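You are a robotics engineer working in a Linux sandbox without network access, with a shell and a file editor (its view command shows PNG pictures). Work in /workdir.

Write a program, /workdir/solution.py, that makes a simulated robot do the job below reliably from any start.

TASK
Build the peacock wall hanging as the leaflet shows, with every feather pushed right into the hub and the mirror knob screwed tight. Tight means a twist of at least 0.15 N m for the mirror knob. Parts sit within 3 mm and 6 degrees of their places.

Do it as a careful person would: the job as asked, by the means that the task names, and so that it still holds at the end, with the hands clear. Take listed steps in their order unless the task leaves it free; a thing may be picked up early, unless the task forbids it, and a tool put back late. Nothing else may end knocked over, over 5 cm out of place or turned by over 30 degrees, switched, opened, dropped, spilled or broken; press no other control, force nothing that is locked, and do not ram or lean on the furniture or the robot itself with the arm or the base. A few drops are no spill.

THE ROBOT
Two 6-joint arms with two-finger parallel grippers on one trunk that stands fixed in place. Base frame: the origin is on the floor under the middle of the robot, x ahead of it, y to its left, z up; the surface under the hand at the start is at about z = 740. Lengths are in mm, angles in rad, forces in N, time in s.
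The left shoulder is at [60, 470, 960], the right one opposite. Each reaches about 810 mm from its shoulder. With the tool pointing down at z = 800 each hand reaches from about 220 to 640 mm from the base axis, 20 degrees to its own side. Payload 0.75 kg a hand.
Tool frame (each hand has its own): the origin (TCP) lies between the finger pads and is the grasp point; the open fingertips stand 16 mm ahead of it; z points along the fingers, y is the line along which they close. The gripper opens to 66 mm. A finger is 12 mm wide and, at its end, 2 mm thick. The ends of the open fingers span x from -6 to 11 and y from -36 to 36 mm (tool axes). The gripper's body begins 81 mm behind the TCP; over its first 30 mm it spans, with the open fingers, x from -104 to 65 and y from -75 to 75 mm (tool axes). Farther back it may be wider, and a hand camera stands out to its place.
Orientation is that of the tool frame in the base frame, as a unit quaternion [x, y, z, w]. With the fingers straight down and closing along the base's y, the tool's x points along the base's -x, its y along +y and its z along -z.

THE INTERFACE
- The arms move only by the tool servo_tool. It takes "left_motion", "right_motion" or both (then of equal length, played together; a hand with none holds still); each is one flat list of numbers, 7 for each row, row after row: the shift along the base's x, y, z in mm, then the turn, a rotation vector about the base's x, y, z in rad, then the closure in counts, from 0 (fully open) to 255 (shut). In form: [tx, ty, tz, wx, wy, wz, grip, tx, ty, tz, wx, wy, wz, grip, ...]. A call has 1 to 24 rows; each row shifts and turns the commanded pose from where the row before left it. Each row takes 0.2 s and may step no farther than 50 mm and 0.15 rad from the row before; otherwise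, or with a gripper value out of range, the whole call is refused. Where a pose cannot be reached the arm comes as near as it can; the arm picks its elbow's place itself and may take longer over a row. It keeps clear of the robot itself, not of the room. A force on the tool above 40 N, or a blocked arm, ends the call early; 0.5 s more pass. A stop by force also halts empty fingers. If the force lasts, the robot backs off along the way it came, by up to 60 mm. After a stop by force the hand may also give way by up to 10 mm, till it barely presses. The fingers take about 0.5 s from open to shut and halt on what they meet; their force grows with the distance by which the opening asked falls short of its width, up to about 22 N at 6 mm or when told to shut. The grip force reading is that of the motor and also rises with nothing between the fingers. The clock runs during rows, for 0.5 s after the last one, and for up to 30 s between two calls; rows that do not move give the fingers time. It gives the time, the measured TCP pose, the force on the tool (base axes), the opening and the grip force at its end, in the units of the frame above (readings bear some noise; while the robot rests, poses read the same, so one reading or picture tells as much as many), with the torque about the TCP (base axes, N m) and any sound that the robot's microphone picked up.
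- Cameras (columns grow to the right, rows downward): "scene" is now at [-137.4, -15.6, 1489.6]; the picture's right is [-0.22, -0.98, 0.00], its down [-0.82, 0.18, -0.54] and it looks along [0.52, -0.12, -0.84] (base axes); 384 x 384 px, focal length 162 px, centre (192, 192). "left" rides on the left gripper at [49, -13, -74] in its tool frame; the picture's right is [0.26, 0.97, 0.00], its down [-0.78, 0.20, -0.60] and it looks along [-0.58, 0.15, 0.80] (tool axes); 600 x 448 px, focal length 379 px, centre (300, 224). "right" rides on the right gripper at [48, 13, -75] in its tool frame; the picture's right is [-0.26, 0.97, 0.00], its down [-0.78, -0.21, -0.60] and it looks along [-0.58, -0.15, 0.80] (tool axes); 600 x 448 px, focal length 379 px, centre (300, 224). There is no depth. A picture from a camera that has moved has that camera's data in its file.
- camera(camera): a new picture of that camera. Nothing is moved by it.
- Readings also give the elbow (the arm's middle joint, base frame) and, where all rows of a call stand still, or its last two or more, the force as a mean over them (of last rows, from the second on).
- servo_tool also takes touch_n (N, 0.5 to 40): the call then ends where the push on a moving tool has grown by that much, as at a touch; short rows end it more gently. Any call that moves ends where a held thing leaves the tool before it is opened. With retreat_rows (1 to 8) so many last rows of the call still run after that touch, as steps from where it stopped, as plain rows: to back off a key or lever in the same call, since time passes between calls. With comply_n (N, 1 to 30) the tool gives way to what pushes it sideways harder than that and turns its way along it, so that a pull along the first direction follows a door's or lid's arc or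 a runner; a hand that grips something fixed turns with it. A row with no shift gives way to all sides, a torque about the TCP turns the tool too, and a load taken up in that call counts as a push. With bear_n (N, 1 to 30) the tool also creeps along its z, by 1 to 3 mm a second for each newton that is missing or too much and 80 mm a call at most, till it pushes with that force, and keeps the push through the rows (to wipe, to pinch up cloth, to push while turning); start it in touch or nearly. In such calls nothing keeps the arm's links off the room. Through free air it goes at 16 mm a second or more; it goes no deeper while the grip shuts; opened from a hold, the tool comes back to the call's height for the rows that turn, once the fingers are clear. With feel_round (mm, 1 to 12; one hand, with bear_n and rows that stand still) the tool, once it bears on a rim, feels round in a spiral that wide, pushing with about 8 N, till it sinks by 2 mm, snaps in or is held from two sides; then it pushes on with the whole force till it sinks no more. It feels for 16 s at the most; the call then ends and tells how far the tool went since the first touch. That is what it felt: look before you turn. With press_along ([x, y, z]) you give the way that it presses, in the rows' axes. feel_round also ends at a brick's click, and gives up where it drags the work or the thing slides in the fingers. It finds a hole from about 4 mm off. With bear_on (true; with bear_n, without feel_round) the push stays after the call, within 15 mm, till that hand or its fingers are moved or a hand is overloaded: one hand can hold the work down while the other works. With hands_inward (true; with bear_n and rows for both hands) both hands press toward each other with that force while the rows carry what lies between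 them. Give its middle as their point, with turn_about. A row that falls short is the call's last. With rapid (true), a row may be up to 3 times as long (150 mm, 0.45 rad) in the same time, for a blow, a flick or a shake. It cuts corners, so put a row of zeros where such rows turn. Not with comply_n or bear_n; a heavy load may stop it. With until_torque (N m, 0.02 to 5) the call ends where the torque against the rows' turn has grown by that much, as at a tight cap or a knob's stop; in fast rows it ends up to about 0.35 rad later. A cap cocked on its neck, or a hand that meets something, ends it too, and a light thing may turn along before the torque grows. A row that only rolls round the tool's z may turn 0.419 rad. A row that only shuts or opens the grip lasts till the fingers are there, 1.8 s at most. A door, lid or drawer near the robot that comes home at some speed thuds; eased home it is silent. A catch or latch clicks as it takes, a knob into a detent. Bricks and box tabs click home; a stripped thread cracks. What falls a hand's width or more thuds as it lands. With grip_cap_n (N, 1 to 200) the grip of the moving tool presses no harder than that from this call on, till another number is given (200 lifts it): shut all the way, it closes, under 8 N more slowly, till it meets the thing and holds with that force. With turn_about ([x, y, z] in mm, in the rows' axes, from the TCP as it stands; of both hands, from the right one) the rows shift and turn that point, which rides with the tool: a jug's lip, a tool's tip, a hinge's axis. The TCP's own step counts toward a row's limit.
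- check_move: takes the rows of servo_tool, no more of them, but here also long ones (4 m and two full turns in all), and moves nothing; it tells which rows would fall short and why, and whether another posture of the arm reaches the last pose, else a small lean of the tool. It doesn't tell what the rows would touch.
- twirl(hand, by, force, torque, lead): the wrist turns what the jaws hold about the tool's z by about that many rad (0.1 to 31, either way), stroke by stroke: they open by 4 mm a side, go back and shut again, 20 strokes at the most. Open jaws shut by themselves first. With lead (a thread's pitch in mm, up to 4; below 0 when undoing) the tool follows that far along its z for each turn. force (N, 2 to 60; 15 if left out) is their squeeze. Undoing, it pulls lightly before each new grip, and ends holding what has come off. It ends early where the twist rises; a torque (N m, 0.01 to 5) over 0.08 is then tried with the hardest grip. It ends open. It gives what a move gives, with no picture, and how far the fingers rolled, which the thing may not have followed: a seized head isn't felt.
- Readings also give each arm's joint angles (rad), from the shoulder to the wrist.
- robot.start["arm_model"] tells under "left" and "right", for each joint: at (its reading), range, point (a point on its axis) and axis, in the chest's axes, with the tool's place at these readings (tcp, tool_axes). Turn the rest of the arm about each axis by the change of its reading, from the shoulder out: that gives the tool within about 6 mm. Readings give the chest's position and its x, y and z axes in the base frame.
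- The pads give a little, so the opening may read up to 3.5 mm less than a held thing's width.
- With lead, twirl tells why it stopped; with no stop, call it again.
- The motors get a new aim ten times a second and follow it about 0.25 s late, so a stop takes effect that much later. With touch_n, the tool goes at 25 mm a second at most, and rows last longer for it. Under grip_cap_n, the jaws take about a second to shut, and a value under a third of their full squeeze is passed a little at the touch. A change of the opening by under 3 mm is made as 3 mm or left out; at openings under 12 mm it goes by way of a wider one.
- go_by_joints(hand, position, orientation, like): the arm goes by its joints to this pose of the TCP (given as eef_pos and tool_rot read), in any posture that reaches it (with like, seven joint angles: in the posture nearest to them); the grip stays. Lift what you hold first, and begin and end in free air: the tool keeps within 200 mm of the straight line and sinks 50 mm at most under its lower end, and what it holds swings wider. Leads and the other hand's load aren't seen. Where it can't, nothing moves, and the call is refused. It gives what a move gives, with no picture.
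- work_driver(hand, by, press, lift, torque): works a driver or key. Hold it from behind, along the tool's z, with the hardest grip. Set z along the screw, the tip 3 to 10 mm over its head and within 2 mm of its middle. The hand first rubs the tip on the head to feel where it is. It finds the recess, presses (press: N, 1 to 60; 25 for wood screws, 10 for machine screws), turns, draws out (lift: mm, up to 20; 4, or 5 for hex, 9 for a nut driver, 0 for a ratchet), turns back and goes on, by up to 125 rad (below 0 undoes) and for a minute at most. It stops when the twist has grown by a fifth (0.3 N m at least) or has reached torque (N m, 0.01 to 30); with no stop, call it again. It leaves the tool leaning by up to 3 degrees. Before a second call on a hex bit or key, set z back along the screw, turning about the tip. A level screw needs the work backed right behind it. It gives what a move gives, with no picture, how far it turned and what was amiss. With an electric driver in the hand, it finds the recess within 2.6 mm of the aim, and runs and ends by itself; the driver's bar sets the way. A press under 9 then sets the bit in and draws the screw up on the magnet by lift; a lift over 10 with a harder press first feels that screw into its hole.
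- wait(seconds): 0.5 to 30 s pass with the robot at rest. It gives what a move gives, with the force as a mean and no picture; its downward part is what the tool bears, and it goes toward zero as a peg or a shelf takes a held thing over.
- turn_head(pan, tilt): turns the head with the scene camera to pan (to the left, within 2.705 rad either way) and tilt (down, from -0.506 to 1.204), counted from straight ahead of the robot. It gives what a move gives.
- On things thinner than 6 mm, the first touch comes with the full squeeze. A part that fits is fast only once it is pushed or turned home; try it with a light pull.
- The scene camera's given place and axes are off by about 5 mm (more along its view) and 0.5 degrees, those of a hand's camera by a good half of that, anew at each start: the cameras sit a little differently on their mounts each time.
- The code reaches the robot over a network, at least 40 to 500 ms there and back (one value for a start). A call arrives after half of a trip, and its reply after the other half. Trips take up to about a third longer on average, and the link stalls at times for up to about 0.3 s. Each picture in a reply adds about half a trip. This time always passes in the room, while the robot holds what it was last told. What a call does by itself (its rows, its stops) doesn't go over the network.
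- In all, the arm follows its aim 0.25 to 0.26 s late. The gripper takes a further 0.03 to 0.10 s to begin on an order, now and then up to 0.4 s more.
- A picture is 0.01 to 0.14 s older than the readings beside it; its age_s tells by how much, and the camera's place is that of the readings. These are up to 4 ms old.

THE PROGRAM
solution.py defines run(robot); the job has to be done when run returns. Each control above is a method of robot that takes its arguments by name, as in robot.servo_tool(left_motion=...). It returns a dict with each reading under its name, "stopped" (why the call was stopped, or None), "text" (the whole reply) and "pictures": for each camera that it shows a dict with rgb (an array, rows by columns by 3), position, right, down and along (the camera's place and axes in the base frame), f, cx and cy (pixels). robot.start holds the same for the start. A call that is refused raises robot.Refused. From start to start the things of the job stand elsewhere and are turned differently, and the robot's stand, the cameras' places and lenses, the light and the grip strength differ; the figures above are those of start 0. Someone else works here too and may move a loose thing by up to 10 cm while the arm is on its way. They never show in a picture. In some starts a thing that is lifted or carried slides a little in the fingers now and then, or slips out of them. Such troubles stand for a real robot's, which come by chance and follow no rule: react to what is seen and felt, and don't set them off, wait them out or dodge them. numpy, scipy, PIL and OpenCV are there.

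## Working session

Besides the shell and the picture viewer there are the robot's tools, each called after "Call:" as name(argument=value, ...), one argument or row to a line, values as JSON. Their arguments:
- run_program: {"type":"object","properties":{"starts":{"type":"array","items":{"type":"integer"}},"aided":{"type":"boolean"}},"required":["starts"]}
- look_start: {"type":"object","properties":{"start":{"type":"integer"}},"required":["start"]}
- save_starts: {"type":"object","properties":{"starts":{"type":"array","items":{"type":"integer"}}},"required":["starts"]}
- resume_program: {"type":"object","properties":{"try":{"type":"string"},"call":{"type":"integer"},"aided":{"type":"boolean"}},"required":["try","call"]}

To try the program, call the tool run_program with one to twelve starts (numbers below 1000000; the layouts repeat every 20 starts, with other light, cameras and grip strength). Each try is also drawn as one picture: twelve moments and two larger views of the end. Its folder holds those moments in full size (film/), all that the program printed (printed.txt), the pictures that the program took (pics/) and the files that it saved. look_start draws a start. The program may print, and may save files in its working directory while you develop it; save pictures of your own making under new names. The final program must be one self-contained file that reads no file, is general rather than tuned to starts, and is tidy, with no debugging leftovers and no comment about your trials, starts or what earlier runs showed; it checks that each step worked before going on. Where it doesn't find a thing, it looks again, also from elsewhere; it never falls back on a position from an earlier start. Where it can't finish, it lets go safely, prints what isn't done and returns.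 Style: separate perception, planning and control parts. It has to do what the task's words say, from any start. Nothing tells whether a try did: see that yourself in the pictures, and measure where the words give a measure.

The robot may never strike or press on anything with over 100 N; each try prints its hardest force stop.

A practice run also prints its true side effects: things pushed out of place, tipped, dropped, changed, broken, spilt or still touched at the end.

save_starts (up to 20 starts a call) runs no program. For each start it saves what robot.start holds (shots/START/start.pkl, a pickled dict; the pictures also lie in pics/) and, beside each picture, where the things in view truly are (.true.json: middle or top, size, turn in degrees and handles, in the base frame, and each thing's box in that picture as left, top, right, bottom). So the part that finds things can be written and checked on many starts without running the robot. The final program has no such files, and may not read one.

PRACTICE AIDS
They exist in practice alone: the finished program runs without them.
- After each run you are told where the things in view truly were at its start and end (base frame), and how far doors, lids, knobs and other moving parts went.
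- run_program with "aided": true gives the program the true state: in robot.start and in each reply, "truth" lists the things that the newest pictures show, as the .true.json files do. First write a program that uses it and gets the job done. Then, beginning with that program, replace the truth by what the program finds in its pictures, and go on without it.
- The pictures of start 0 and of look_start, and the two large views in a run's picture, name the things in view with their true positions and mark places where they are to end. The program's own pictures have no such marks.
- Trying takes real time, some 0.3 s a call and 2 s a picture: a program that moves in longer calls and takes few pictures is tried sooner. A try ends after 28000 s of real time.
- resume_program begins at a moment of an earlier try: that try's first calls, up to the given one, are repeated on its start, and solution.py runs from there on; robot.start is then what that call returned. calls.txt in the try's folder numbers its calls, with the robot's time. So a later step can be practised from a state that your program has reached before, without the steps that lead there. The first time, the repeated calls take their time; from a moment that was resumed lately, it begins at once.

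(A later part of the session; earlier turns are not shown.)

```bash
cd /workdir && cat src/30_perception.py | head -420
```

```text
# ======================================================================================
# Perception
# ======================================================================================

COLOUR_WEIGHTS = np.eye(3) - 0.85 / 3


class Picture:
    """One camera picture. Points are given in the camera's frame."""

    def __init__(self, data):
        self.rgb = np.asarray(data["rgb"], np.float32)
        self.f, self.centre = data["f"], np.array([data["cx"], data["cy"]])
        axes = nearest_rotation(np.array([data["right"], data["down"], data["along"]]).T)
        self.read_pose = pose(data["position"], axes)
        self.blocked = np.zeros(self.rgb.shape[:2], np.uint8)
        self.solids = []

    def project(self, points):
        return self.centre + self.f * points[..., :2] / np.maximum(points[..., 2:], 1.0)

    def block(self, corners):
        """Marks what lies behind a convex thing near the camera."""
        hull = cv2.convexHull(np.round(self.project(corners)).astype(np.int32))
        cv2.fillConvexPoly(self.blocked, hull, 1)
        cv2.polylines(self.blocked, [hull], True, 1, 13)

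    def shows(self, points, solids=()):
        """Which points are in the picture and hidden by nothing that is known."""
        pixels, size = self.project(points), np.array(self.blocked.shape[::-1])
        seen = (points[:, 2] > 15) & np.all((pixels > 4) & (pixels < size - 4), 1)
        seen[seen] = self.blocked[tuple(pixels[seen].astype(int).T[::-1])] == 0
        for prism, frame in [*self.solids, *solids]:
            back = inverse(frame)
            eye, rays = back[:3, 3], points[seen] @ back[:3, :3].T
            levels = np.linspace(prism.bottom, prism.top, 2 + int((prism.top - prism.bottom) / 5))
            shares = (levels[:, None] - eye[2]) / np.where(np.abs(rays[:, 2]) < 1e-6, 1e-6, rays[:, 2])
            before = (1 - shares) * np.linalg.norm(rays, axis=1)
            near = prism.distance(eye + shares[..., None] * rays) < np.minimum(0.1 * before - 0.4, 1.2)
            seen[seen] = ~np.any(near & (shares > 0) & (before > 1), 0)
        return seen

    def seek_edges(self, pixels, normals, contrast, width, reach):
        """Looks along normals for steps or lines of given colours: their offsets and strengths."""
        half, rows = 12, np.arange(len(pixels))
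        offsets = np.arange(-int(2 * reach) - half, int(2 * reach) + half + 1) * 0.5
        profile = 0
        for aside in (-0.8, 0, 0.8):
            at = pixels[:, None] - 0.5 + offsets[:, None] * normals[:, None] + aside * normals[:, None, ::-1] * (-1, 1)
            at = at.astype(np.float32)
            profile = profile + cv2.remap(self.rgb, at[..., 0], at[..., 1], cv2.INTER_LINEAR,
                                          borderMode=cv2.BORDER_REPLICATE) / 3
        taps = np.arange(-half, half + 1) * 0.5
        sigma = np.clip(width / 2, 1.1, 2.2)[:, None]
        bell = np.exp(-0.5 * (taps / sigma) ** 2)
        kernel = np.where(width[:, None] > 0, 1 - (taps / sigma) ** 2, taps) * bell
        kernel -= bell * kernel.sum(1, keepdims=True) / bell.sum(1, keepdims=True)
        kernel /= np.maximum(kernel, 0).sum(1, keepdims=True)
        windows = np.lib.stride_tricks.sliding_window_view
        plain, ratio = (np.einsum("ntck,nk->ntc", windows(values, len(taps), 1), kernel)
                        for values in (profile, np.log(profile + 12)))
        weights = contrast @ COLOUR_WEIGHTS
        power = (weights * contrast).sum(1, keepdims=True)
        strength = np.einsum("ntc,nc->nt", ratio, weights / power)
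        likeness = strength * np.sqrt(power / (((ratio @ COLOUR_WEIGHTS) * ratio).sum(2) + 1e-9))
        offsets = offsets[half:-half]
        merit = np.minimum(strength, 1) * np.clip(likeness, 0, 1) ** 2 * np.exp(-0.6 * (offsets / reach) ** 2)
        merit[:, [0, -1]] = 0
        merit[:, 1:-1] *= (strength[:, 1:-1] >= strength[:, :-2]) & (strength[:, 1:-1] > strength[:, 2:])
        peak = merit.argmax(1)
        merit = merit[rows, peak]
        level = windows(profile, 9, 1)[rows, peak + half - 4].mean(-1) + 12
        slope = np.einsum("ntc,nc->nt", plain, weights / level)
        for _ in range(4):
            peak = np.clip(peak, 1, len(offsets) - 2)
            a, b, c = slope[rows, peak - 1], slope[rows, peak], slope[rows, peak + 1]
            fine = offsets[peak] + 0.5 * np.clip(0.5 * (a - c) / np.minimum(a - 2 * b + c, -1e-9), -1, 1)
            peak = peak + (c > b) - ((a > b) & (c <= b))
        return fine, merit


def visible_edges(picture, shape, frame):
    """The shape's edge samples that should show; of a wall that faces the camera, its foot."""
    edges = shape.edges.copy()
    outward = np.cross(edges["tangent"], UP)
    facing = ((inverse(frame)[:3, 3] - edges["point"]) * outward).sum(1) > 0
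    edges["point"][facing, 2] -= edges["wall"][facing]
    edges = edges[np.isfinite(edges["point"][:, 2])]
    return edges[picture.shows(apply(frame, edges["point"]), [(prism, frame @ at) for prism, at in shape.solids])]


class Fit:
    """Moves a shape from a guessed pose in the camera until its edges lie on the picture's.

    doubt tells how far the guess may be off: shifts along and turns about the shape's axes.
    """
    PIXEL_NOISE = 1.5

    def __init__(self, picture, shape, guess, doubt, reaches=(12, 8, 5, 3, 2.5)):
        self.shape, self.guess, self.prior = shape, guess, np.diag(np.array(doubt, float) ** -2)
        self.twist, self.information = np.zeros(6), np.zeros((6, 6))
        self.expected = self.matched = 0
        for reach in reaches:
            self.refine(picture, reach)
        self.frame = self.twisted(self.twist)
        self.share = self.matched / max(self.expected, 1)

    def convinces(self, share=0.5):
        return self.share > share and self.matched >= 25

    def twisted(self, twist):
        turn, middle = rot(twist[3:]), self.shape.middle
        return self.guess @ pose(twist[:3] + middle - turn @ middle, turn)

    def twist_to(self, frame):
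        change = inverse(self.guess) @ frame
        return np.r_[apply(change, self.shape.middle) - self.shape.middle, rotvec(change)]

    def refine(self, picture, reach):
        frame = self.twisted(self.twist)
        edges = visible_edges(picture, self.shape, frame)
        self.expected, self.matched = len(edges), 0
        if len(edges) < 8:
            return
        points = edges["point"]
        pixels, ahead, aside = (picture.project(apply(frame, points + 0.1 * way))
                                for way in (0, edges["tangent"], np.cross(edges["tangent"], UP)))
        normals = (ahead - pixels)[:, ::-1] * (-1, 1)
        normals /= np.linalg.norm(normals, axis=1, keepdims=True) + 1e-12
        width = np.abs(((aside - pixels) * normals).sum(1)) * 10 * edges["width"]
        offsets, merit = picture.seek_edges(pixels, normals, edges["contrast"], width, reach)
        found = merit > 0.2
        points, normals, targets = points[found], normals[found], (pixels + offsets[:, None] * normals)[found]

        def misses(twist):
            return ((picture.project(apply(self.twisted(twist), points)) - targets) * normals).sum(1)

        miss, slopes = misses(self.twist), derivative(misses, self.twist)
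        for scale in reach * np.array([0.5, 0.35, 0.25, 0.2, 0.17, 0.17]):
            weighted = slopes.T / (1 + (miss / scale) ** 2) / self.PIXEL_NOISE ** 2
            self.information = weighted @ slopes
            self.twist -= np.linalg.solve(self.information + self.prior, weighted @ miss + self.prior @ self.twist)
            miss = misses(self.twist)
        self.matched = int((np.abs(miss) < 1.0).sum())


def tint(rgb):
    """Two channels of colour that do not depend on brightness."""
    logs = np.log(np.asarray(rgb, np.float32) + 12)
    return np.moveaxis(logs @ np.float32([[0.71, 0.41], [-0.71, 0.41], [0, -0.82]]), -1, 0)


@cache
def template(shape, cell):
    """The shape from above, round its middle, and how much each cell counts."""
    radius = int((np.linalg.norm(shape.outline - shape.middle[:2], axis=1).max() + 8) / cell)
    size = 2 * radius + 1
    rgb = np.full((4 * size, 4 * size, 3), COLOURS[shape.ground], np.uint8)
    inside = np.zeros(rgb.shape[:2], np.uint8)
    for colour, outline in shape.patches:
        corners = np.round(((outline - shape.middle)[:, :2] * 4 / cell + 2 * size - 0.5) * 16).astype(np.int32)
        cv2.fillPoly(rgb, [corners], COLOURS[colour], shift=4)
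        cv2.fillPoly(inside, [corners], 1, shift=4)
    weight = np.float32(cv2.distanceTransform(1 - inside, cv2.DIST_L2, 5) < 4 * 7 / cell)
    rgb, weight = (cv2.resize(image, (size, size), interpolation=cv2.INTER_AREA)
                   for image in (cv2.GaussianBlur(rgb, (0, 0), 5 / cell), weight))
    return np.dstack([weight, *(weight * tint(rgb)), weight * (tint(rgb) ** 2).sum(0)])


class TopView:
    """A square piece of a picture, redrawn as if seen from above at one height."""

    def __init__(self, picture, camera, centre, half_size, cell):
        self.cell, self.corner = cell, np.array(centre[:2]) - half_size
        ticks = np.arange(int(2 * half_size / cell)) * cell
        grid = np.stack(np.meshgrid(ticks + self.corner[0], ticks + self.corner[1]), -1)
        points = apply(inverse(camera), np.c_[grid.reshape(-1, 2), np.full(len(ticks) ** 2, centre[2])])
        valid = np.float32(picture.shows(points).reshape(grid.shape[:2]))
        at = np.float32(picture.project(points) - 0.5).reshape(grid.shape)
        blur = 0.4 * cell * picture.f / abs(camera[2, 3] - centre[2])
        colours = tint(cv2.remap(cv2.GaussianBlur(picture.rgb, (0, 0), blur), at[..., 0], at[..., 1], cv2.INTER_LINEAR))
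        self.layers = np.array([valid, *(valid * colours), valid * (colours ** 2).sum(0)])

    def search(self, shape, count, step=8 * DEG):
        """The best places of a shape as (score, x, y, yaw) of its middle; the score is at most 1."""
        stack = template(shape, self.cell)
        size, radius = len(self.layers[0]), len(stack) // 2
        padded = (fft.next_fast_len(size + radius, True),) * 2
        seen = fft.rfft2(self.layers, padded)
        yaws = np.arange(0, step if shape.round else 2 * np.pi, step)
        scores = []
        for yaw in yaws:
            turn = cv2.getRotationMatrix2D((radius, radius), 180 - yaw / DEG, 1)
            wanted = fft.rfft2(np.moveaxis(cv2.warpAffine(stack, turn, stack.shape[:2]), -1, 0), padded)
            products = [*(seen[:3] * wanted[0]), *(seen[0] * wanted[1:3]), seen[3] * wanted[0] + seen[0] * wanted[3],
                        seen[1] * wanted[1] + seen[2] * wanted[2]]
            sums = fft.irfft2(np.array(products), padded)[:, radius:radius + size, radius:radius + size]
            area = np.maximum(sums[0], 1)
            a, b, square, cross = sums[1:3] / area, sums[3:5] / area, sums[5] / area, sums[6] / area
            spread = square - (a * a + b * b).sum(0) + 0.3 * ((a - b) ** 2).sum(0) + 0.005
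            scores.append(2 * (cross - (a * b).sum(0)) / spread * (area / stack[..., 0].sum()) ** 0.4)
        best, turn, places = np.max(scores, 0), np.argmax(scores, 0), []
        for _ in range(count):
            row, column = np.unravel_index(best.argmax(), best.shape)
            x, y = self.corner + np.array([column, row]) * self.cell
            places.append((float(best[row, column]), x, y, yaws[turn[row, column]]))
            cv2.circle(best, (int(column), int(row)), int(max(18, 0.4 * np.ptp(shape.outline, axis=0).min()) / self.cell), -1, -1)
        return places


class Clues:
    """For each colour, how much more each pixel looks like it than like what is known to be there."""
    PLAIN = ("grey", "cream", "wood")
    SHRINK = 2

    def __init__(self, picture, camera, things):
        self.picture, self.camera = picture, camera
        size = np.array(picture.blocked.shape[::-1]) // self.SHRINK
        seen, unlike = tint(cv2.resize(picture.rgb, size, interpolation=cv2.INTER_AREA)), {}
        for colour, rgb in COLOURS.items():
            wanted = tint(rgb)
            depth = np.clip(np.tensordot(wanted, seen, 1) / (wanted @ wanted + 1e-6), 0.7, 1.3)
            unlike[colour] = np.linalg.norm(seen - depth * wanted[:, None, None], axis=0)
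        known = np.min([unlike[colour] for colour in self.PLAIN], 0)
        for thing in things:
            frame = inverse(camera) @ thing.place
            for colour, outline in thing.shape.patches:
                mask = np.zeros(known.shape, np.uint8)
                for points in (apply(frame, outline - UP * below) for below in (0, 5, 10)):
                    if points[:, 2].min() > 20:
                        corners = [np.int32(picture.project(points) / self.SHRINK)]
                        cv2.polylines(cv2.fillPoly(mask, corners, 1), corners, True, 1, 7)
                known = np.where(mask, np.minimum(known, unlike[colour]), known)
        gains = np.clip(np.minimum(known, 0.5) - np.array(list(unlike.values())), -0.25, 0.25) * 4
        gains[:, picture.blocked[::self.SHRINK, ::self.SHRINK] > 0] = 0
        self.gains = np.pad(np.float32([cv2.blur(gain, (3, 3)) for gain in gains]), ((0, 0), (1, 1), (1, 1)))

    def gain(self, points, colours):
        """At points in the camera's frame, from -1 to 1, and 0 where nothing shows."""
        pixels = np.clip(self.picture.project(points) / self.SHRINK + 1, 0, np.array(self.gains.shape[:0:-1]) - 1)
        return self.gains[(colours, *np.moveaxis(pixels.astype(int), -1, 0)[::-1])]

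    def support(self, shape, places):
        """For each of many poses of a part, the area in square mm that it would explain."""
        points, areas, colours = shape.skin
        frames = inverse(self.camera) @ places
        rays = points @ frames[:, :3, :3].transpose(0, 2, 1) + frames[:, None, :3, 3]
        facing = -np.einsum("npk,npk->np", areas @ frames[:, :3, :3].transpose(0, 2, 1), rays)
        height = self.camera[2, 3] - TABLE_Z
        return (np.maximum(facing, 0) * height ** 2 / np.maximum(rays[..., 2], 40) ** 3 * self.gain(rays, colours)).sum(1)


def find_tumbled(views, shape, spots):
    """The pose of a part, lying any way up near some spots, that explains the most of several views; and how much."""
    random, centre = np.random.default_rng(0), shape.middle - UP * shape.middle[2] / 2

    def poses(turns, middles):
        places = np.tile(np.eye(4), (len(middles), 1, 1))
        places[:, :3, :3], places[:, :3, 3] = turns.as_matrix(), middles - turns.apply(centre)
        places[:, 2, 3] += np.maximum(TABLE_Z - 1 - (places[:, 2, :3] @ shape.corners.T).min(1) - places[:, 2, 3], 0)
        return places

    def jiggled(places, size):
        noise = random.normal(size=(len(places), 6)) * size * random.uniform(0.1, 1, (len(places), 1)) ** 2
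        turns = Rotation.from_rotvec(noise[:, 3:] / 25) * Rotation.from_matrix(places[:, :3, :3])
        return poses(turns, places[:, :3, :3] @ centre + places[:, :3, 3] + noise[:, :3])

    def support(places):
        return np.mean([view.support(shape, places) for view in views], 0)

    count = 4000
    rolls = np.arange(count) % 4 * np.pi / 2
    turns = Rotation.from_euler("zxz", np.c_[random.uniform(-4, 4, count) * (np.ptp(shape.outline[:, 1]) > 35), rolls, random.uniform(-np.pi, np.pi, count)])
    at = shape.rim[random.integers(len(shape.rim), size=count)] + UP * centre[2]
    places = poses(turns, spots[random.integers(len(spots), size=count)] - turns.apply(at - centre))
    scores = support(places)
    places = places[np.concatenate([np.argsort(-scores[roll::4])[:12] * 4 + roll for roll in range(4)])]
    for size, keep in zip(np.geomspace(10, 1.5, 40), np.geomspace(48, 3, 40).astype(int)):
        brood = np.stack([places, *np.split(jiggled(np.tile(places, (480 // len(places), 1, 1)), size), 480 // len(places))])
        scores = support(brood.reshape(-1, 4, 4)).reshape(brood.shape[:2])
        places = brood[scores.argmax(0), np.arange(len(places))][np.argsort(-scores.max(0))[:keep]]
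    return places[0], scores.max()


class TableMap:
    """Where the scene camera sees the table's bare wood, which it learns from round the board."""

    def __init__(self, view, board_middle):
        self.view, colours = view, view.layers[1:3]
        columns, rows = ((ellipse(board_middle, 185, count=90) - view.corner) / view.cell).astype(int).T
        ring = colours[:, rows, columns]
        wood = np.median(ring[:, ring[1] > 0.8 * np.median(ring[1])], 1)
        self.wood = np.float32(np.clip(1.5 - np.linalg.norm(colours - wood[:, None, None], axis=0) / 0.12, 0, 1))
        ticks = np.arange(len(self.wood)) * view.cell
        self.x, self.y = np.meshgrid(ticks + view.corner[0], ticks + view.corner[1])

    def find_box(self, back, half, allowed):
        """The best place of a box that hides the wood from -back to back along x, or from 0 on, as (score, place)."""
        ticks = np.arange(-50, 51) * self.view.cell
        grid, best = np.stack(np.meshgrid(ticks, ticks), -1), (-1.0, None)
        for yaw in np.arange(-40, 41, 2) * DEG:
            x, y = np.moveaxis(grid @ rot_z(yaw)[:2, :2], -1, 0)
            outside = np.maximum(np.abs(x) - back if back else -x, np.abs(y) - half)
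            kernel = outside * np.exp(-0.5 * (outside / 10) ** 2) * (back > 0 or x < 40)
            kernel = np.where(kernel > 0, kernel / kernel[kernel > 0].sum(), -kernel / kernel[kernel < 0].sum())
            scores = cv2.filter2D(self.wood, -1, np.float32(kernel)) * allowed
            peak = np.unravel_index(scores.argmax(), scores.shape)
            if scores[peak] > best[0]:
                best = scores[peak], flat(self.x[peak], self.y[peak], TABLE_Z, yaw)
        return best

    def front(self):
        """The x from which on the table is sure to be there."""
        share = np.where(np.abs(self.y) < 500, self.wood, 0).sum(0) * self.view.cell / 1000
        return self.x[0, np.argmax(share > 0.3)]


class Belief:
    """Named groups of uncertain numbers with one common covariance."""

    def __init__(self):
        self.mean, self.cover, self.slots = np.zeros(0), np.zeros((0, 0)), {}

    def __getitem__(self, key):
        return self.mean[self.slots[key]]

    def reset(self, key, mean, doubt):
        if key not in self.slots:
            self.slots[key] = np.arange(len(mean)) + len(self.mean)
            self.mean, self.cover = np.pad(self.mean, (0, len(mean))), np.pad(self.cover, (0, len(mean)))
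        slots = self.slots[key]
        self.mean[slots], self.cover[slots], self.cover[:, slots] = mean, 0, 0
        self.loosen(key, doubt)

    def loosen(self, key, doubt):
        self.cover[self.slots[key], self.slots[key]] += np.square(doubt)

    def update(self, keys, predict, fit, gate=np.inf):
        """Takes in a fit, whose pose predict tells from these groups, unless it surprises too much."""
        slots = np.concatenate([self.slots[key] for key in keys])
        cover = self.cover[np.ix_(slots, slots)]
        prior, change = np.linalg.inv(cover), np.zeros(len(slots))

        def miss(by):
            return fit.twist_to(predict(self.mean[slots] + by)) - fit.twist

        for _ in range(4):
            slopes = derivative(miss, change)
            after = np.linalg.inv(prior + slopes.T @ fit.information @ slopes)
            change -= after @ (prior @ change + slopes.T @ (fit.information @ miss(change) - fit.prior @ fit.twist))
        if change @ prior @ change > gate:
            return False
        gain = self.cover[:, slots] @ prior
        self.mean = self.mean + gain @ change
        self.cover -= gain @ (cover - after) @ gain.T
        return True


class Thing:
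    """Something that lies flat; the belief holds its x, y, z and yaw."""

    def __init__(self, belief, shape):
        self.belief, self.shape = belief, shape

    def put(self, place, doubt):
        self.belief.reset(self, [*place[:3, 3], yaw_of(place)], doubt)
        return self

    def turn_to(self, yaw):
        self.belief.mean[self.belief.slots[self][3]] = yaw

    def stirred(self, shift=3.0, turn=0.04):
        self.belief.loosen(self, (shift, shift, 0.05, turn))

    @property
    def place(self):
        return flat(*self.belief[self])

    @property
    def middle(self):
        return apply(self.place, self.shape.middle)

    def solids(self, place):
        return [(prism, place @ at) for prism, at in self.shape.solids]

    def covers(self, point):
        return self.shape.solids[0][0].distance(apply(inverse(self.place), point)) < 0


class Vision:
    """Finds things with the hand cameras, and on the way learns how far the joints' readings are off."""
    JOINT_DOUBT = np.array([0.018, 0.012, 0.015, 0.05, 0.045, 0.045])
    JITTER = (0.2, 0.2, 0.2, 0.0012, 0.0012, 0.0012)

    def __init__(self, robot, arms):
        self.robot, self.arms, self.belief = robot, arms, Belief()
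        self.mounts, self.last_joints = {}, {arm: arm.joints for arm in arms}
        for arm in arms:
            self.belief.reset(arm, np.zeros(6), self.JOINT_DOUBT)

    def shoot(self, arm):
        picture = Picture(self.robot.camera(camera=arm.side)["pictures"][arm.side])
        picture.arm, picture.joints = arm, arm.joints
        if arm not in self.mounts:
            self.mounts[arm] = self.measure_mount(picture)
        tool = inverse(self.mounts[arm])
        for side in (1, -1):
            picture.block(apply(tool, finger_corners(arm.opening, side)))
        self.belief.loosen(arm, 0.001 * np.sqrt(np.abs(arm.joints - self.last_joints[arm]).max()) * np.ones(6))
        self.belief.reset("jitter", np.zeros(6), self.JITTER)
        self.last_joints[arm] = arm.joints
        return picture

    @staticmethod
    def measure_mount(picture):
        """Where the camera sits on its hand, from how it sees the open fingers."""
        given = inverse(picture.read_pose) @ picture.arm.linkage.forward(picture.joints)
        fit = Fit(picture, fingertip_shape(picture.arm.opening), given, (9, 9, 9, 0.008, 0.008, 0.008),
                  reaches=(36, 28, 20, 12, 8, 5, 3, 2.5))
        return inverse(fit.frame if fit.share > 0.6 else given)
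```

```bash
cd /workdir && cat src/30_perception.py | tail -n +421
```

```text
    def camera(self, picture, errors=None):
        errors = np.r_[self.belief[picture.arm], self.belief["jitter"]] if errors is None else errors
        tool = stepped(picture.arm.linkage.forward(picture.joints + errors[:6]), errors[6:12])
        return tool @ self.mounts[picture.arm]

    def fit_lying(self, picture, shape, place, spread):
        """Fits a shape that lies flat within about spread of a place."""
        slots, slopes = self.belief.slots[picture.arm], picture.arm.linkage.jacobian(picture.joints)[3:5]
        tilt = np.sqrt(np.trace(slopes @ self.belief.cover[np.ix_(slots, slots)] @ slopes.T)) + 0.005
        guess = inverse(self.camera(picture)) @ place
        reach = np.clip(spread * picture.f / max(apply(guess, shape.middle)[2], 50), 5, 24)
        return Fit(picture, shape, guess, (spread, spread, 5, tilt, tilt, 0.1), np.geomspace(reach, 2.5, 5))

    def find(self, picture, shapes, centre, half_size):
        """Fits of shapes in a square round a point at the height of their tops."""
        camera, large = self.camera(picture), shapes[0].name == "board"
        view = TopView(picture, camera, np.add(centre, UP * 10 * large), half_size, 3.0 if large else 2.0)
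        fits = []
        for shape in shapes:
            for score, x, y, yaw in view.search(shape, 3 if large else 6, (5 if large else 8) * DEG):
                if score > 0.25:
                    place = flat(x, y, centre[2], yaw) @ pose(-shape.middle)
                    fits.append(self.fit_lying(picture, shape, place, 9 if large else 5))
                    fits[-1].score = score
        return fits

    def learn(self, picture, thing, fit, calibrate=True):
        """Takes in where a thing was seen; if that is far from where it lay, it has been moved."""
        def predict(values):
            return inverse(self.camera(picture, values[4:] if calibrate else None)) @ flat(*values[:4])

        keys = (thing, picture.arm, "jitter") if calibrate else (thing,)
        if not self.belief.update(keys, predict, fit, gate=22):
            seen = self.camera(picture) @ fit.frame
            thing.put(flat(*seen[:2, 3], thing.place[2, 3], yaw_of(seen)), (30, 30, 1, 0.3))
            self.belief.update(keys, predict, fit)
        for arm in self.arms:
            arm.offsets = self.belief[arm]

    def follow(self, picture, thing, roam=0):
        """Finds a thing where it is believed to be, or else up to roam from there."""
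        def merit(fit):
            turn = wrap(yaw_of(self.camera(picture) @ fit.frame) - yaw_of(thing.place))
            return fit.share * fit.matched / (1 + 0.4 * abs(turn))

        fit = self.fit_lying(picture, thing.shape, thing.place, 4)
        if not fit.convinces(0.7):
            fit = max(fit, self.fit_lying(picture, thing.shape, thing.place, 10), key=merit)
        if roam and not fit.convinces(0.6):
            fit = max([fit, *self.find(picture, [thing.shape], thing.middle, roam + 60)], key=merit)
        place = self.camera(picture) @ fit.frame
        others = [self.fit_lying(picture, thing.shape, place @ turn, 4) for turn in thing.shape.look_alikes]
        if max([fit, *others], key=merit) is not fit: log("RETRY alias", fit.matched, max(o.matched for o in others))  # DBG
        fit = max([fit, *others], key=merit)
        log("    follow", thing.shape.name, fit.matched, fit.expected)  # DBG
        if fit.convinces():
            self.learn(picture, thing, fit)
        return fit.convinces()

    def in_hand(self, picture, shape, held):
        """The fit of a held part, whose pose in the tool frame was the one given."""
        guess = inverse(self.mounts[picture.arm]) @ held
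        fits = []
        for shift in (0, -5, 5):
            fits.append(Fit(picture, shape, shifted(guess, guess[:3, :3] @ held[0, :3] * shift),
                            (3, 3, 3, 0.06, 0.06, 0.08), reaches=(20, 14, 9, 5, 3, 2.5)))
        return max(fits, key=lambda fit: fit.matched)


class Bench:
    """What is known of the things on the table."""

    def __init__(self, vision):
        self.vision, self.loose, self.filled, self.last_seen = vision, [], (), {}
        self.board = self.leaflet = self.front = None
        self.trays, self.fixtures = [], []

    def thing(self, name, place, doubt=(30, 30, 2, 0.3)):
        return Thing(self.vision.belief, SHAPES[name]).put(place, doubt)

    def survey(self, picture):
        """Finds the board, the trays, the leaflet and the table's edge in a picture of the scene camera."""
        view = TopView(picture, picture.read_pose, (480, 0, TABLE_Z + 8), 680, 5.0)
        score, x, y, yaw = view.search(SHAPES["board"], 1, 5 * DEG)[0]
        table = TableMap(view, (x, y))
        trays = [table.find_box(*TRAY_HALF, (side * (table.y - y) > 150) & (table.x < 650)) for side in (1, -1)]
        leaflet = table.find_box(0, LEAFLET_HALF_WIDTH, (table.x > x + 60) & (table.x < 850) & (np.abs(table.y) < 300))
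        log("survey", score, x, y, yaw / DEG, [(s, desc(t)) for s, t in trays + [leaflet]], table.front())  # DBG
        if min(score, leaflet[0], *(tray[0] for tray in trays)) < 0.5:
            return False
        self.board = self.thing("board", flat(x, y, TABLE_Z + BOARD_THICKNESS, yaw) @ pose(-SHAPES["board"].middle))
        self.trays = [self.thing("tray", place) for _, place in trays]
        self.leaflet = self.thing("leaflet", leaflet[1])
        self.fixtures = [self.leaflet, self.thing("stand", np.eye(4))]
        self.front = min(table.front() + 40, *(apply(tray.place, tray.shape.rim)[:, 0].min() for tray in self.trays))
        return True

    def solids(self, without=()):
        """Every known solid with its pose."""
        things = [self.board, *self.trays, *self.fixtures, *self.loose]
        return [solid for thing in things if thing and thing not in without for solid in thing.solids(thing.place)]

    def ground(self, point):
        """The height of the surface that a part lies on at a point."""
        if self.board.covers(point):
            return TABLE_Z + BOARD_THICKNESS
        return TABLE_Z + TRAY_FLOOR * any(tray.covers(point) for tray in self.trays)

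    def mark(self, seat, filled):
        self.filled = tuple(other for other in SEATS if (filled if other is seat else other in self.filled))
        self.board.shape = board_with(self.filled)

    def parts(self, shape):
        return [part for part in self.loose if part.shape is shape]

    def in_view(self, picture, thing):
        """How many of a thing's edge samples a picture should show."""
        return len(visible_edges(picture, thing.shape, inverse(self.vision.camera(picture)) @ thing.place))

    def observe(self, picture, centre, half_size):
        """Brings the loose parts in a square round a point up to date, and the trays."""
        vision = self.vision
        for tray in self.trays:
            self.refine_tray(picture, tray)
        wanted = list({seat.shape: None for seat in SEATS if seat not in self.filled})
        fits = vision.find(picture, wanted, (*centre[:2], TABLE_Z + TRAY_FLOOR + PART_THICKNESS), half_size)
        camera, seen = vision.camera(picture), []
        taken = [(seat.shape, inverse(camera) @ self.board.place @ seat.place) for seat in self.filled]
        for fit in sorted(fits, key=lambda fit: -fit.score - fit.share):
            place = camera @ fit.frame
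            log("      fit", fit.shape.name, round(fit.score, 2), fit.matched, fit.expected, desc(place))  # DBG
            if (fit.score + fit.share > 1.1 and fit.convinces()
                    and not any(fixture.covers(apply(place, fit.shape.middle)) for fixture in self.fixtures)
                    and not any(same_spot(picture, fit.shape, fit.frame, *other) for other in taken)):
                taken.append((fit.shape, fit.frame))
                seen.append(self.record(picture, fit, place))
        for part in self.loose:
            if (part not in seen and np.abs(part.middle - centre)[:2].max() < half_size
                    and self.in_view(picture, part) > 0.5 * len(part.shape.edges) and not vision.follow(picture, part)):
                self.forget(part)
        log("    observe", [(p.shape.name, p.middle.round().tolist(), round(yaw_of(p.place) / DEG)) for p in seen])  # DBG

    def forget(self, part):
        self.loose = [other for other in self.loose if other is not part]
        self.last_seen[part.shape] = part.middle

    def record(self, picture, fit, place):
        middle = apply(place, fit.shape.middle)
        known = [part for part in self.parts(fit.shape) if norm((part.middle - middle)[:2]) < 18]
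        part = known[0] if known else self.thing(fit.shape.name, place)
        part.put(flat(*place[:2, 3], self.ground(middle), yaw_of(place)), (10, 10, 1.5, 0.2))
        self.vision.learn(picture, part, fit)
        if part.shape.round:
            part.turn_to(yaw_of(self.board.place))
        self.loose = [other for other in self.loose if norm((other.middle - middle)[:2]) >= 18] + [part]
        return part

    def refine_tray(self, picture, tray):
        """A short piece of the rim may only confirm a tray's place, for other edges look like it."""
        count = self.in_view(picture, tray)
        if count > 25:
            spreads = (5, 12, 20) if count > 110 else (5,)
            fit = max((self.vision.fit_lying(picture, tray.shape, tray.place, spread) for spread in spreads),
                      key=lambda fit: fit.matched)
            if fit.convinces(0.6):
                tray.stirred()
                self.vision.learn(picture, tray, fit, calibrate=False)
            log("    tray", fit.matched, fit.expected, desc(tray.place))  # DBG

    def hide_behind_board(self, picture, without=None):
        frame = inverse(self.vision.camera(picture)) @ self.board.place
        shape = board_with(tuple(seat for seat in self.filled if seat is not without))
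        picture.solids = [(prism, frame @ at) for prism, at in shape.solids]
        return frame

    def check(self, picture, seat):
        """The pose of the part at a seat in the board's frame, or None if it does not show well there."""
        board = self.hide_behind_board(picture, seat)
        doubt = (4, 4, 0.15, 0.002, 0.002, 0.1) if seat.slides else (0.6, 0.6, 4, 0.03, 0.03, 0.03)
        fits = [Fit(picture, seat.shape, board @ seat.before(back), doubt) for back in (0, 5, 10, 15)]
        fit, picture.solids = max(fits, key=lambda fit: fit.matched), []
        log("    check", seat.shape.name, fit.matched, fit.expected, len(seat.shape.edges))  # DBG
        return inverse(board) @ fit.frame if fit.convinces() and fit.matched > 0.3 * len(seat.shape.edges) else None


def same_spot(picture, shape, frame, other_shape, other_frame):
    """Whether two fitted shapes explain the same spot of a picture."""
    a, b = apply(frame, shape.middle), apply(other_frame, other_shape.middle)
    return norm(picture.project(a) - picture.project(b)) * a[2] / picture.f < 22
```

```bash
cd /workdir && cat src/40_planning.py
```

```text
# ======================================================================================
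# Planning
# ======================================================================================

TRAVEL_Z = 828.0
CARRY_ROOM = 14.0
LOOK_HEIGHT = 85.0
RELAY_COST = 4.0
DRAG_COST = 2.0
DRAG_LEG = 60.0
STROKE = 2.7
ROUTES = ((0, np.inf), (TRAVEL_Z, 500), (870, np.inf), (870, 460), (900, 380))


class Grasp:
    """A way to hold a thing: frame is the tool's pose in the thing's frame.

    A final grasp leaves the hand camera a good view of the part's way into its seat.
    """

    def __init__(self, spot, width, yaw, cost=0.0, final=True, turn=0, pitch=0, roll=0, height=2.3):
        self.width, self.final = width, final and abs(pitch) <= 20 and not roll
        self.cost = cost + abs(turn) / 20 + (pitch / 15) ** 2 + abs(roll) / 6
        height += 3 * np.cos(pitch * DEG) + 4.85 * abs(np.sin(pitch * DEG)) + (width / 2 + 4) * abs(np.sin(roll * DEG))
        hand = pose(rotation=rot_y(pitch * DEG) @ rot_x(np.pi + roll * DEG)) @ pose(3 * UP - FINGERTIP)
        self.frame = flat(*spot, height, (yaw + turn) * DEG) @ hand
        self.squared = flat(*spot, height, yaw * DEG) @ hand


PITCHES = (0, -10, 10, -20, 20, -30, 30)


def feather_grasps(head, head_width, stem):
    grasps = [Grasp((head, 0), head_width, yaw, final=not yaw, turn=turn, pitch=pitch, roll=roll)
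              for yaw, turn, pitch, roll in product((0, 180), (0, -10, 10), PITCHES, (0, -6, 6))]
    return grasps + [Grasp((x, 0), 7, yaw, 1.5, False, pitch=pitch, roll=roll)
                     for x, yaw, pitch, roll in product(stem, (0, 180), (*PITCHES, -42, 42), (0, -12, 12, -24, 24))]


def slab_grasps(spots):
    """Each spot is a point, the direction across which it is gripped, the width there and a cost."""
    return [Grasp(spot, width, across + flip, cost, pitch=pitch, roll=roll)
            for (spot, across, width, cost), flip, pitch, roll in product(spots, (90, -90), PITCHES, (0, -5, 5))]


def wing_grasps(side):
    return slab_grasps([((26 * side, -15), 37 * side, 40, 0), ((27.5 * side, -15), 55 * side, 42, 0.3),
                        ((28 * side, -14), 72 * side, 44, 0.6)])


GRASPS = {name: sorted(grasps, key=lambda grasp: grasp.cost) for name, grasps in {
    "short feather": feather_grasps(52, 24, [20]),
    "long feather": feather_grasps(90.5, 30.4, [52, 25]),
    "right wing": wing_grasps(1),
    "left wing": wing_grasps(-1),
    "body": slab_grasps([((0, -13), 0, 40, 0), ((1.2, 25), 0, 16, 1.0)]),
    "knob": [Grasp(heading(yaw * DEG)[:2] * 0.3, 27, yaw, pitch=pitch, height=4)
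             for yaw, pitch in product(range(0, 360, 30), PITCHES)],
    "board": [Grasp(pin, 6, yaw, cost, pitch=pitch, height=height)
              for (pin, height, cost), yaw, pitch in product(
                  [(DOWEL, 18, 0), (STUD, 27, 0.5), (STUD, 36.5, 2)], range(0, 360, 10), PITCHES)]}.items()}


def board_holds():
    """Shut fingers on bare spots of the board, leaning clear of a hand that turns the knob."""
    holds, leans = [], ((-30, 0), (-40, 0), (0, 35), (0, -35), (0, 45), (0, -45))
    for spot, yaw, (pitch, roll) in product(BARE_SPOTS, range(0, 360, 15), leans):
        hold = Grasp(spot, 0, yaw, pitch=pitch, roll=roll, height=-abs(roll) / 20)
        points = apply(hold.frame, hand_points(0))
        apart = (np.linalg.norm(points[:, :2] - STUD, axis=1) - np.where(points[:, 2] > 126, 142, 80)).min()
        hold.cost = (abs(pitch) + abs(roll) - min(apart, 50)) / 30
        if apart > 12:
            holds.append(hold)
    return sorted(holds, key=lambda hold: hold.cost)


HOLDS = board_holds()


class Move:
    """Taking a thing with an arm, to set it into a seat, or else to bring it to a place."""

    def __init__(self, cost, arm, thing, grasp, opening, seat=None, place=None):
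        self.cost, self.arm, self.thing, self.grasp, self.opening = cost, arm, thing, grasp, opening
        self.seat, self.place = seat, place

    @property
    def tool(self):
        return self.thing.place @ self.grasp.frame


def cheapest(options):
    return min(options, key=lambda option: option.cost, default=None)


def without_repeats(path):
    """The stops of a path that differ from the ones before them."""
    return [b for a, b in zip(path, path[1:]) if np.abs(b - a).max() > 0.002]


def clearance(points, solids, above=1.5):
    """The least level distance of points from the solids that they do not pass over."""
    least = Prism.BORDER
    for prism, frame in solids:
        low = points[points[:, 2] < frame[2, 3] + prism.top + above]
        if len(low):
            least = min(least, prism.distance(apply(inverse(frame), low)).min())
    return least


def headroom(points, solids, beside=20.0):
    """How high points are over the table, and over the solids within a level distance of them."""
    least = points[:, 2].min() - TABLE_Z
    for prism, frame in solids:
        near = points[prism.distance(apply(inverse(frame), points)) < beside]
        least = min(least, near[:, 2].min(initial=np.inf) - frame[2, 3] - prism.top)
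    return least


class Planner:
    """Chooses grasps, the board's place, spots to put parts down, viewpoints and routes."""

    def __init__(self, bench, arms):
        self.bench, self.arms = bench, arms
        self.failures = Counter()

    def effort(self, arm, tool, margin=0.06):
        """0 for a pose that an arm takes with ease, more near its stretch, and infinite where it cannot go."""
        joints = arm.linkage.solve(tool)
        if joints is None:
            return np.inf
        joints = joints - arm.offsets
        if (not arm.linkage.allows(joints, margin) or joints[2] < 0.33 + 2 * margin or joints[4] < 0.3
                or abs(joints[3]) > 1.5 or self.meets_leaflet(tool, 15 + 200 * margin)
                or tool[0, 3] < 2 * STAND_FRONT and self.meets_stand(arm.linkage.forward(joints), 10 + 100 * margin)):
            return np.inf
        return max(0.0, 0.7 - joints[2]) * 2

    @staticmethod
    def meets_stand(tool, room):
        x, _, z = apply(tool, hand_points(48)).T
        return np.any((x < STAND_FRONT + room) & (z < STAND_TOP + 8))

    def meets_leaflet(self, tool, room):
        if self.bench.leaflet is None:
            return False
        x, y, z = apply(inverse(self.bench.leaflet.place) @ tool, hand_points(48)).T
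        return np.any((x > z * LEAFLET_LEAN - room) & (np.abs(y) < LEAFLET_HALF_WIDTH + room) & (z < LEAFLET_HEIGHT))

    def drawn_in(self, arm, tool, radius=np.inf):
        """The pose, moved toward the shoulder until it is within reach and within a radius, or None."""
        bearing, distance = arm.linkage.polar(tool[:3, 3] - tool[:3, 2] * arm.linkage.hand)
        for by in np.arange(max(0.0, distance - radius), 400, 5):
            nearer = shifted(tool, -heading(bearing) * by)
            if self.effort(arm, nearer, 0.0) < np.inf:
                return nearer
        return None

    def nearest_arms(self, point):
        return sorted(self.arms, key=lambda arm: arm.linkage.polar(point)[1])

    def obstacles(self, place, without=()):
        """The solids that rise above the ground on which something lies at a place."""
        level = max(place[2, 3], self.bench.ground(place[:3, 3]) - 2)
        return [(prism, frame) for prism, frame in self.bench.solids(without) if frame[2, 3] + prism.top > level + 3]

    @staticmethod
    def best_opening(tool, width, solids, others):
        """The opening that leaves the fingers the most room, and that room. They must shut on none of the others."""
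        openings = [min(66, width + more) for more in (18, 12, 8, 5)]
        rooms = []
        for opening in openings:
            rooms.append(min(clearance(apply(tool, hand_points(opening)), solids),
                             clearance(apply(tool, closing_points(opening, width)), others)))
            if rooms[-1] > 5:
                break
        return openings[np.argmax(rooms)], max(rooms)

    def picks(self, thing, grasps):
        """The ways in which a thing can be taken as it lies."""
        place, moves = thing.place, []
        solids, others = self.obstacles(place), self.obstacles(place, [thing])
        for grasp, arm in product(grasps, self.arms):
            tool = place @ grasp.frame
            cost = grasp.cost + self.effort(arm, tool) + self.failures[thing, arm, grasp]
            if cost < np.inf and self.effort(arm, raised(tool, 40), 0.03) < np.inf:
                opening, room = self.best_opening(tool, round(grasp.width), solids, others)
                if room > 0.8:
                    moves.append(Move(cost + (max(0.0, 5 - room) / 2) ** 2, arm, thing, grasp, opening))
        return moves

    def seat_effort(self, arm, frame, seat, board, margin=0.06):
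        """How hard it is to bring a part home that is held with the tool at frame."""
        places = [seat.place, seat.before(seat.gates[0] + 12, 8), seat.before(seat.gates[0] + 12, 45 * seat.slides)]
        return max(self.effort(arm, board @ place @ frame, margin) for place in places)

    def mounting_cost(self, arm, grasp, seat, board):
        if not grasp.final:
            return np.inf
        cost = max(self.seat_effort(arm, frame, seat, board) for frame in (grasp.frame, grasp.squared))
        leaning_in = max(0.0, grasp.frame[0, 2]) * seat.slides
        return cost + 4 * leaning_in

    def fits_at_seat(self, grasp, seat):
        solids = self.bench.board.solids(np.eye(4))[1:]
        return clearance(apply(seat.place @ grasp.frame, hand_points(round(grasp.width) + 6)), solids) > 1.5

    def direct_moves(self, part, seats):
        """For each seat, the best way to take a part straight there, or None."""
        board = self.bench.board.place
        picks = self.picks(part, [grasp for grasp in GRASPS[part.shape.name] if grasp.final])
        best = []
        for seat in seats:
            moves = [Move(pick.cost + self.mounting_cost(pick.arm, pick.grasp, seat, board),
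                          pick.arm, part, pick.grasp, pick.opening, seat) for pick in picks if seat.shape is part.shape]
            best.append(next((move for move in sorted(moves, key=lambda move: move.cost)
                              if move.cost < np.inf and self.fits_at_seat(move.grasp, seat)), None))
        return best

    def free_places(self, part, near):
        """Places on the table, in a tray or on the board with room for a part, the nearest ones first."""
        bench, shape, solids = self.bench, part.shape, self.bench.solids([part])
        spots = np.array(list(product(np.arange(bench.front + 30, 620, 30), np.arange(-540, 541, 30), [0])))
        for spot in sorted(spots, key=lambda spot: norm((spot - near)[:2])):
            level = bench.ground(spot)
            higher = [(prism, frame) for prism, frame in solids if frame[2, 3] + prism.top > level + 3]
            if clearance(spot[None] + UP * level, higher) > 20:
                for yaw in np.arange(0, 360, 360 if shape.round else 30) * DEG:
                    place = flat(*spot[:2], level, yaw) @ pose(-shape.middle * (1, 1, 0))
                    rim = apply(place, shape.rim)
                    if (rim[:, 0].min() > bench.front and clearance(rim, higher) > 12
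                            and all(abs(bench.ground(point) - level) < 1 for point in rim[::3])):
                        yield place

    def room_to_let_go(self, arm, part, grasp, place):
        tool, points = place @ grasp.frame, hand_points(round(grasp.width) + 12)
        return (self.effort(arm, tool) < np.inf and self.effort(arm, raised(tool, 40), 0.03) < np.inf
                and clearance(apply(tool, points), self.obstacles(place, [part])) > 6)

    def relay_move(self, part, seats):
        """The best way to put a part down where either arm can take it for one of the seats."""
        board, moves = self.bench.board.place, []
        finals = [(grasp.cost + self.mounting_cost(arm, grasp, seat, board), arm, grasp)
                  for arm, grasp, seat in product(self.arms, GRASPS[part.shape.name], seats)
                  if grasp.final and seat.shape is part.shape and self.fits_at_seat(grasp, seat)]
        finals = sorted((final for final in finals if final[0] < np.inf), key=lambda final: final[0])[:12]
        picks = sorted(self.picks(part, GRASPS[part.shape.name]), key=lambda pick: pick.cost)[:120]
        if not finals or not picks:
            return None
        takers = {picks[0].arm, finals[0][1]}
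        near = part.middle if len(takers) == 1 else np.array([self.bench.front, 0, 0])
        for place in self.free_places(part, near):
            then = next((cost + self.effort(arm, place @ grasp.frame) for cost, arm, grasp in finals
                         if self.room_to_let_go(arm, part, grasp, place)), None)
            first = then is not None and next(
                (pick for pick in picks if self.room_to_let_go(pick.arm, part, pick.grasp, place)), None)
            if first:
                cost = RELAY_COST + first.cost + then + self.effort(first.arm, place @ first.grasp.frame)
                moves.append(Move(cost, first.arm, part, first.grasp, first.opening, place=place))
                if len(moves) > 40 or cost < RELAY_COST + picks[0].cost + finals[0][0] + 0.3:
                    break
        return cheapest(moves)

    def next_move(self, parts, seats):
        """Pairs parts with seats and returns the first move; a part that lies on the board goes first."""
        bench = self.bench
        for part, seat in product(parts, seats):
            if part.shape is seat.shape and seat.has_taken(inverse(bench.board.place) @ part.place):
                return self.direct_moves(part, [seat])[0]
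        table = [self.direct_moves(part, seats) for part in parts]
        costs = np.array([[min(move.cost if move else np.inf, 2 * RELAY_COST) + 100 * (part.shape is not seat.shape)
                           for move, seat in zip(moves, seats)] for moves, part in zip(table, parts)])
        pairs = sorted(zip(*linear_sum_assignment(costs)),
                       key=lambda pair: (not bench.board.covers(parts[pair[0]].middle), costs[pair]))
        for row, column in pairs:
            moves = [table[row][column]]
            if costs[row, column] > RELAY_COST + 1:
                moves.append(self.relay_move(parts[row], [seats[column]]))
            if any(moves):
                return cheapest(filter(None, moves))
        return None

    def board_cost(self, board, seats):
        """How hard it is to fill the seats with the board at a place."""
        total = 6 * RELAY_COST * (KNOB_SEAT in seats and self.knob_plan(board) is None)
        for seat in seats:
            supply = [part.middle for part in self.bench.parts(seat.shape)] or [board[:3, 3]]
            supplier, best = self.nearest_arms(np.mean(supply, 0))[0], 6 * RELAY_COST
            for grasp, arm in product(GRASPS[seat.shape.name], self.arms):
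                cost = grasp.cost + RELAY_COST * (arm is not supplier)
                if cost < best:
                    best = min(best, cost + self.mounting_cost(arm, grasp, seat, board))
            total += best
        return total

    def board_move(self, seats, gain=DRAG_COST):
        """The next leg on which to draw the board toward a better place, or None if it may stay."""
        bench, board = self.bench, self.bench.board
        solids = [solid for thing in (*bench.trays, *bench.fixtures, *bench.loose) for solid in thing.solids(thing.place)
                  if thing not in bench.loose or not board.covers(thing.middle)]
        rim = apply(raised(board.place, -BOARD_THICKNESS), board.shape.rim)
        room, front = clearance(rim, solids), min(bench.front - 50, rim[:, 0].min())

        def is_free(shift):
            return (rim[:, 0].min() + shift[0] >= front and clearance(rim + shift, solids) > 16
                    and all(clearance(rim + shift * share, solids) > min(room - 1, 10) for share in (0.25, 0.5, 0.75)))

        limit = self.board_cost(board.place, seats) - gain
        shifts = [np.array(shift) for shift in product(np.arange(-280, 41, 20), np.arange(-240, 241, 20), [0.0])]
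        costs = [(self.board_cost(shifted(board.place, shift), seats) + norm(shift) / 200, shift)
                 for shift in shifts if limit > 0 and norm(shift) > 15 and is_free(shift)]
        log("  board cost", limit + gain, sorted(((round(c, 1), s[:2].tolist()) for c, s in costs))[:2])  # DBG
        for cost, shift in sorted(costs, key=lambda option: option[0])[:10]:
            move = cost < limit and self.drag_move(shift / np.ceil(norm(shift) / DRAG_LEG))
            if move:
                return move
        return None

    def drag_move(self, shift):
        """A pin is drawn along the line on which the fingers close, or it would slide out of them."""
        board = self.bench.board
        grasps = [grasp for grasp in GRASPS["board"]
                  if abs(board.place[:3, :3] @ grasp.frame[:3, 1] @ shift) > 0.99 * norm(shift)]
        moves = self.picks(board, grasps)
        for move in moves:
            move.cost += self.effort(move.arm, shifted(move.tool, shift))
            move.place = shifted(board.place, shift)
        return cheapest(move for move in moves if move.cost < np.inf)

    @staticmethod
    def over_knob(arm, board, height, roll=STROKE):
        """An arm's pose for turning the knob at a height over its seat."""
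        grip = apply(board @ KNOB_SEAT.before(height), GRASPS["knob"][0].frame[2, 3] * UP)
        return downward(grip, arm.linkage.polar(grip)[0] + roll) @ pose((-FINGERTIP[0], 0, 0))

    def knob_plan(self, board):
        """The arm that turns the knob and the pose in which the other one holds the board down, or None."""
        for turner, holder in (self.arms, self.arms[::-1]):
            tools = [self.over_knob(turner, board, height, roll)
                     for height, roll in product((0, 20), np.linspace(-STROKE, STROKE, 7))]
            if all(self.effort(turner, tool) < np.inf for tool in tools):
                for tool in (board @ hold.frame for hold in HOLDS):
                    wrist = tool[:3, 3] - tool[:3, 2] * holder.linkage.hand
                    if ((wrist[1] - tools[0][1, 3]) * np.sign(holder.linkage.shoulder[1]) > 120
                            and self.effort(holder, tool) + self.effort(holder, raised(tool, 70), 0.03) < 0.5):
                        return turner, tool
        return None

    @staticmethod
    def parking(arm):
        return downward(arm.linkage.shoulder + (220, 0, 0), 0)

    def viewpoint(self, arm, point, height, turn=0.0):
        """A pose from which the hand camera sees a point on the table, or None."""
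        bearing, solids = arm.linkage.polar(point)[0], self.bench.solids()
        for ahead, swing in product((0.45, 0.8, 1.2), (0, 0.4, -0.4, 0.9, -0.9, 1.5, -1.5, 2.2, -2.2)):
            yaw = bearing + turn + swing
            tool = downward(np.r_[point[:2], TABLE_Z + height] - heading(yaw) * ahead * height, yaw)
            if (self.effort(arm, tool) < 0.3 and arm.linkage.polar(tool[:3, 3])[1] > 220
                    and clearance(apply(tool, hand_points(66)), solids, 20) > 22):
                return tool
        return None

    @staticmethod
    def sampled(arm, path):
        """The tool's poses in short steps along a path of joint angles."""
        legs = [np.linspace(a, b, 3 + int(np.abs((b - a) * (25, 25, 25, 8, 8, 6)).max()))[1:]
                for a, b in zip([arm.joints, *path], path)]
        return [arm.linkage.forward(joints + arm.offsets) for leg in legs for joints in leg]

    def route(self, arm, goal, points, ladder=ROUTES):
        """Joint angles that lead to a pose, by way of a lifted or drawn-in arm if the tool's points need that."""
        solids, best = self.bench.solids(), (-np.inf, None)
        for height, radius in ladder:
            start, end = (raised(end, max(0.0, height - end[2, 3])) for end in (arm.tool, goal))
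            stops = [self.drawn_in(arm, *stop) for stop in ([start], [start, radius], [end, radius], [end])]
            if any(stop is None for stop in stops):
                continue
            path = without_repeats([arm.joints, *(arm.joints_for(stop) for stop in (*stops, goal))])
            swept = [apply(tool, points) for tool in self.sampled(arm, path)]
            room = clearance(np.vstack(swept), solids, 6) if swept else np.inf
            if room > best[0]:
                best = room, path
            if room > 15:
                break
        log("    route", height, radius, "%.0f" % best[0])  # DBG
        return best[1]

    def carrying_route(self, arm, goal, points):
        """A route that ends over a pose and stays as low as is safe, so that what slips does not fall far."""
        path = self.route(arm, goal, points, ROUTES[1:])
        if not path:
            return path
        solids, tools = self.bench.solids(), self.sampled(arm, path)
        swept = np.array([apply(tool, points) for tool in tools])
        heights = np.array([tool[2, 3] for tool in tools])
        needed = heights + CARRY_ROOM - [headroom(cloud, solids) for cloud in swept]
        way = np.cumsum(np.linalg.norm(np.diff(swept[..., :2], axis=0, prepend=swept[:1, :, :2]), axis=2).max(1))
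        needed = (needed - 0.4 * np.abs(way[:, None] - way)).max(1)
        tools = [self.drawn_in(arm, raised(tool, by)) for tool, by in zip(tools, np.minimum(needed - heights, 0))]
        log("    carry", [round(tool[2, 3]) for tool in tools if tool is not None])  # DBG
        return without_repeats([arm.joints, *(arm.joints_for(tool) for tool in tools if tool is not None)])
```

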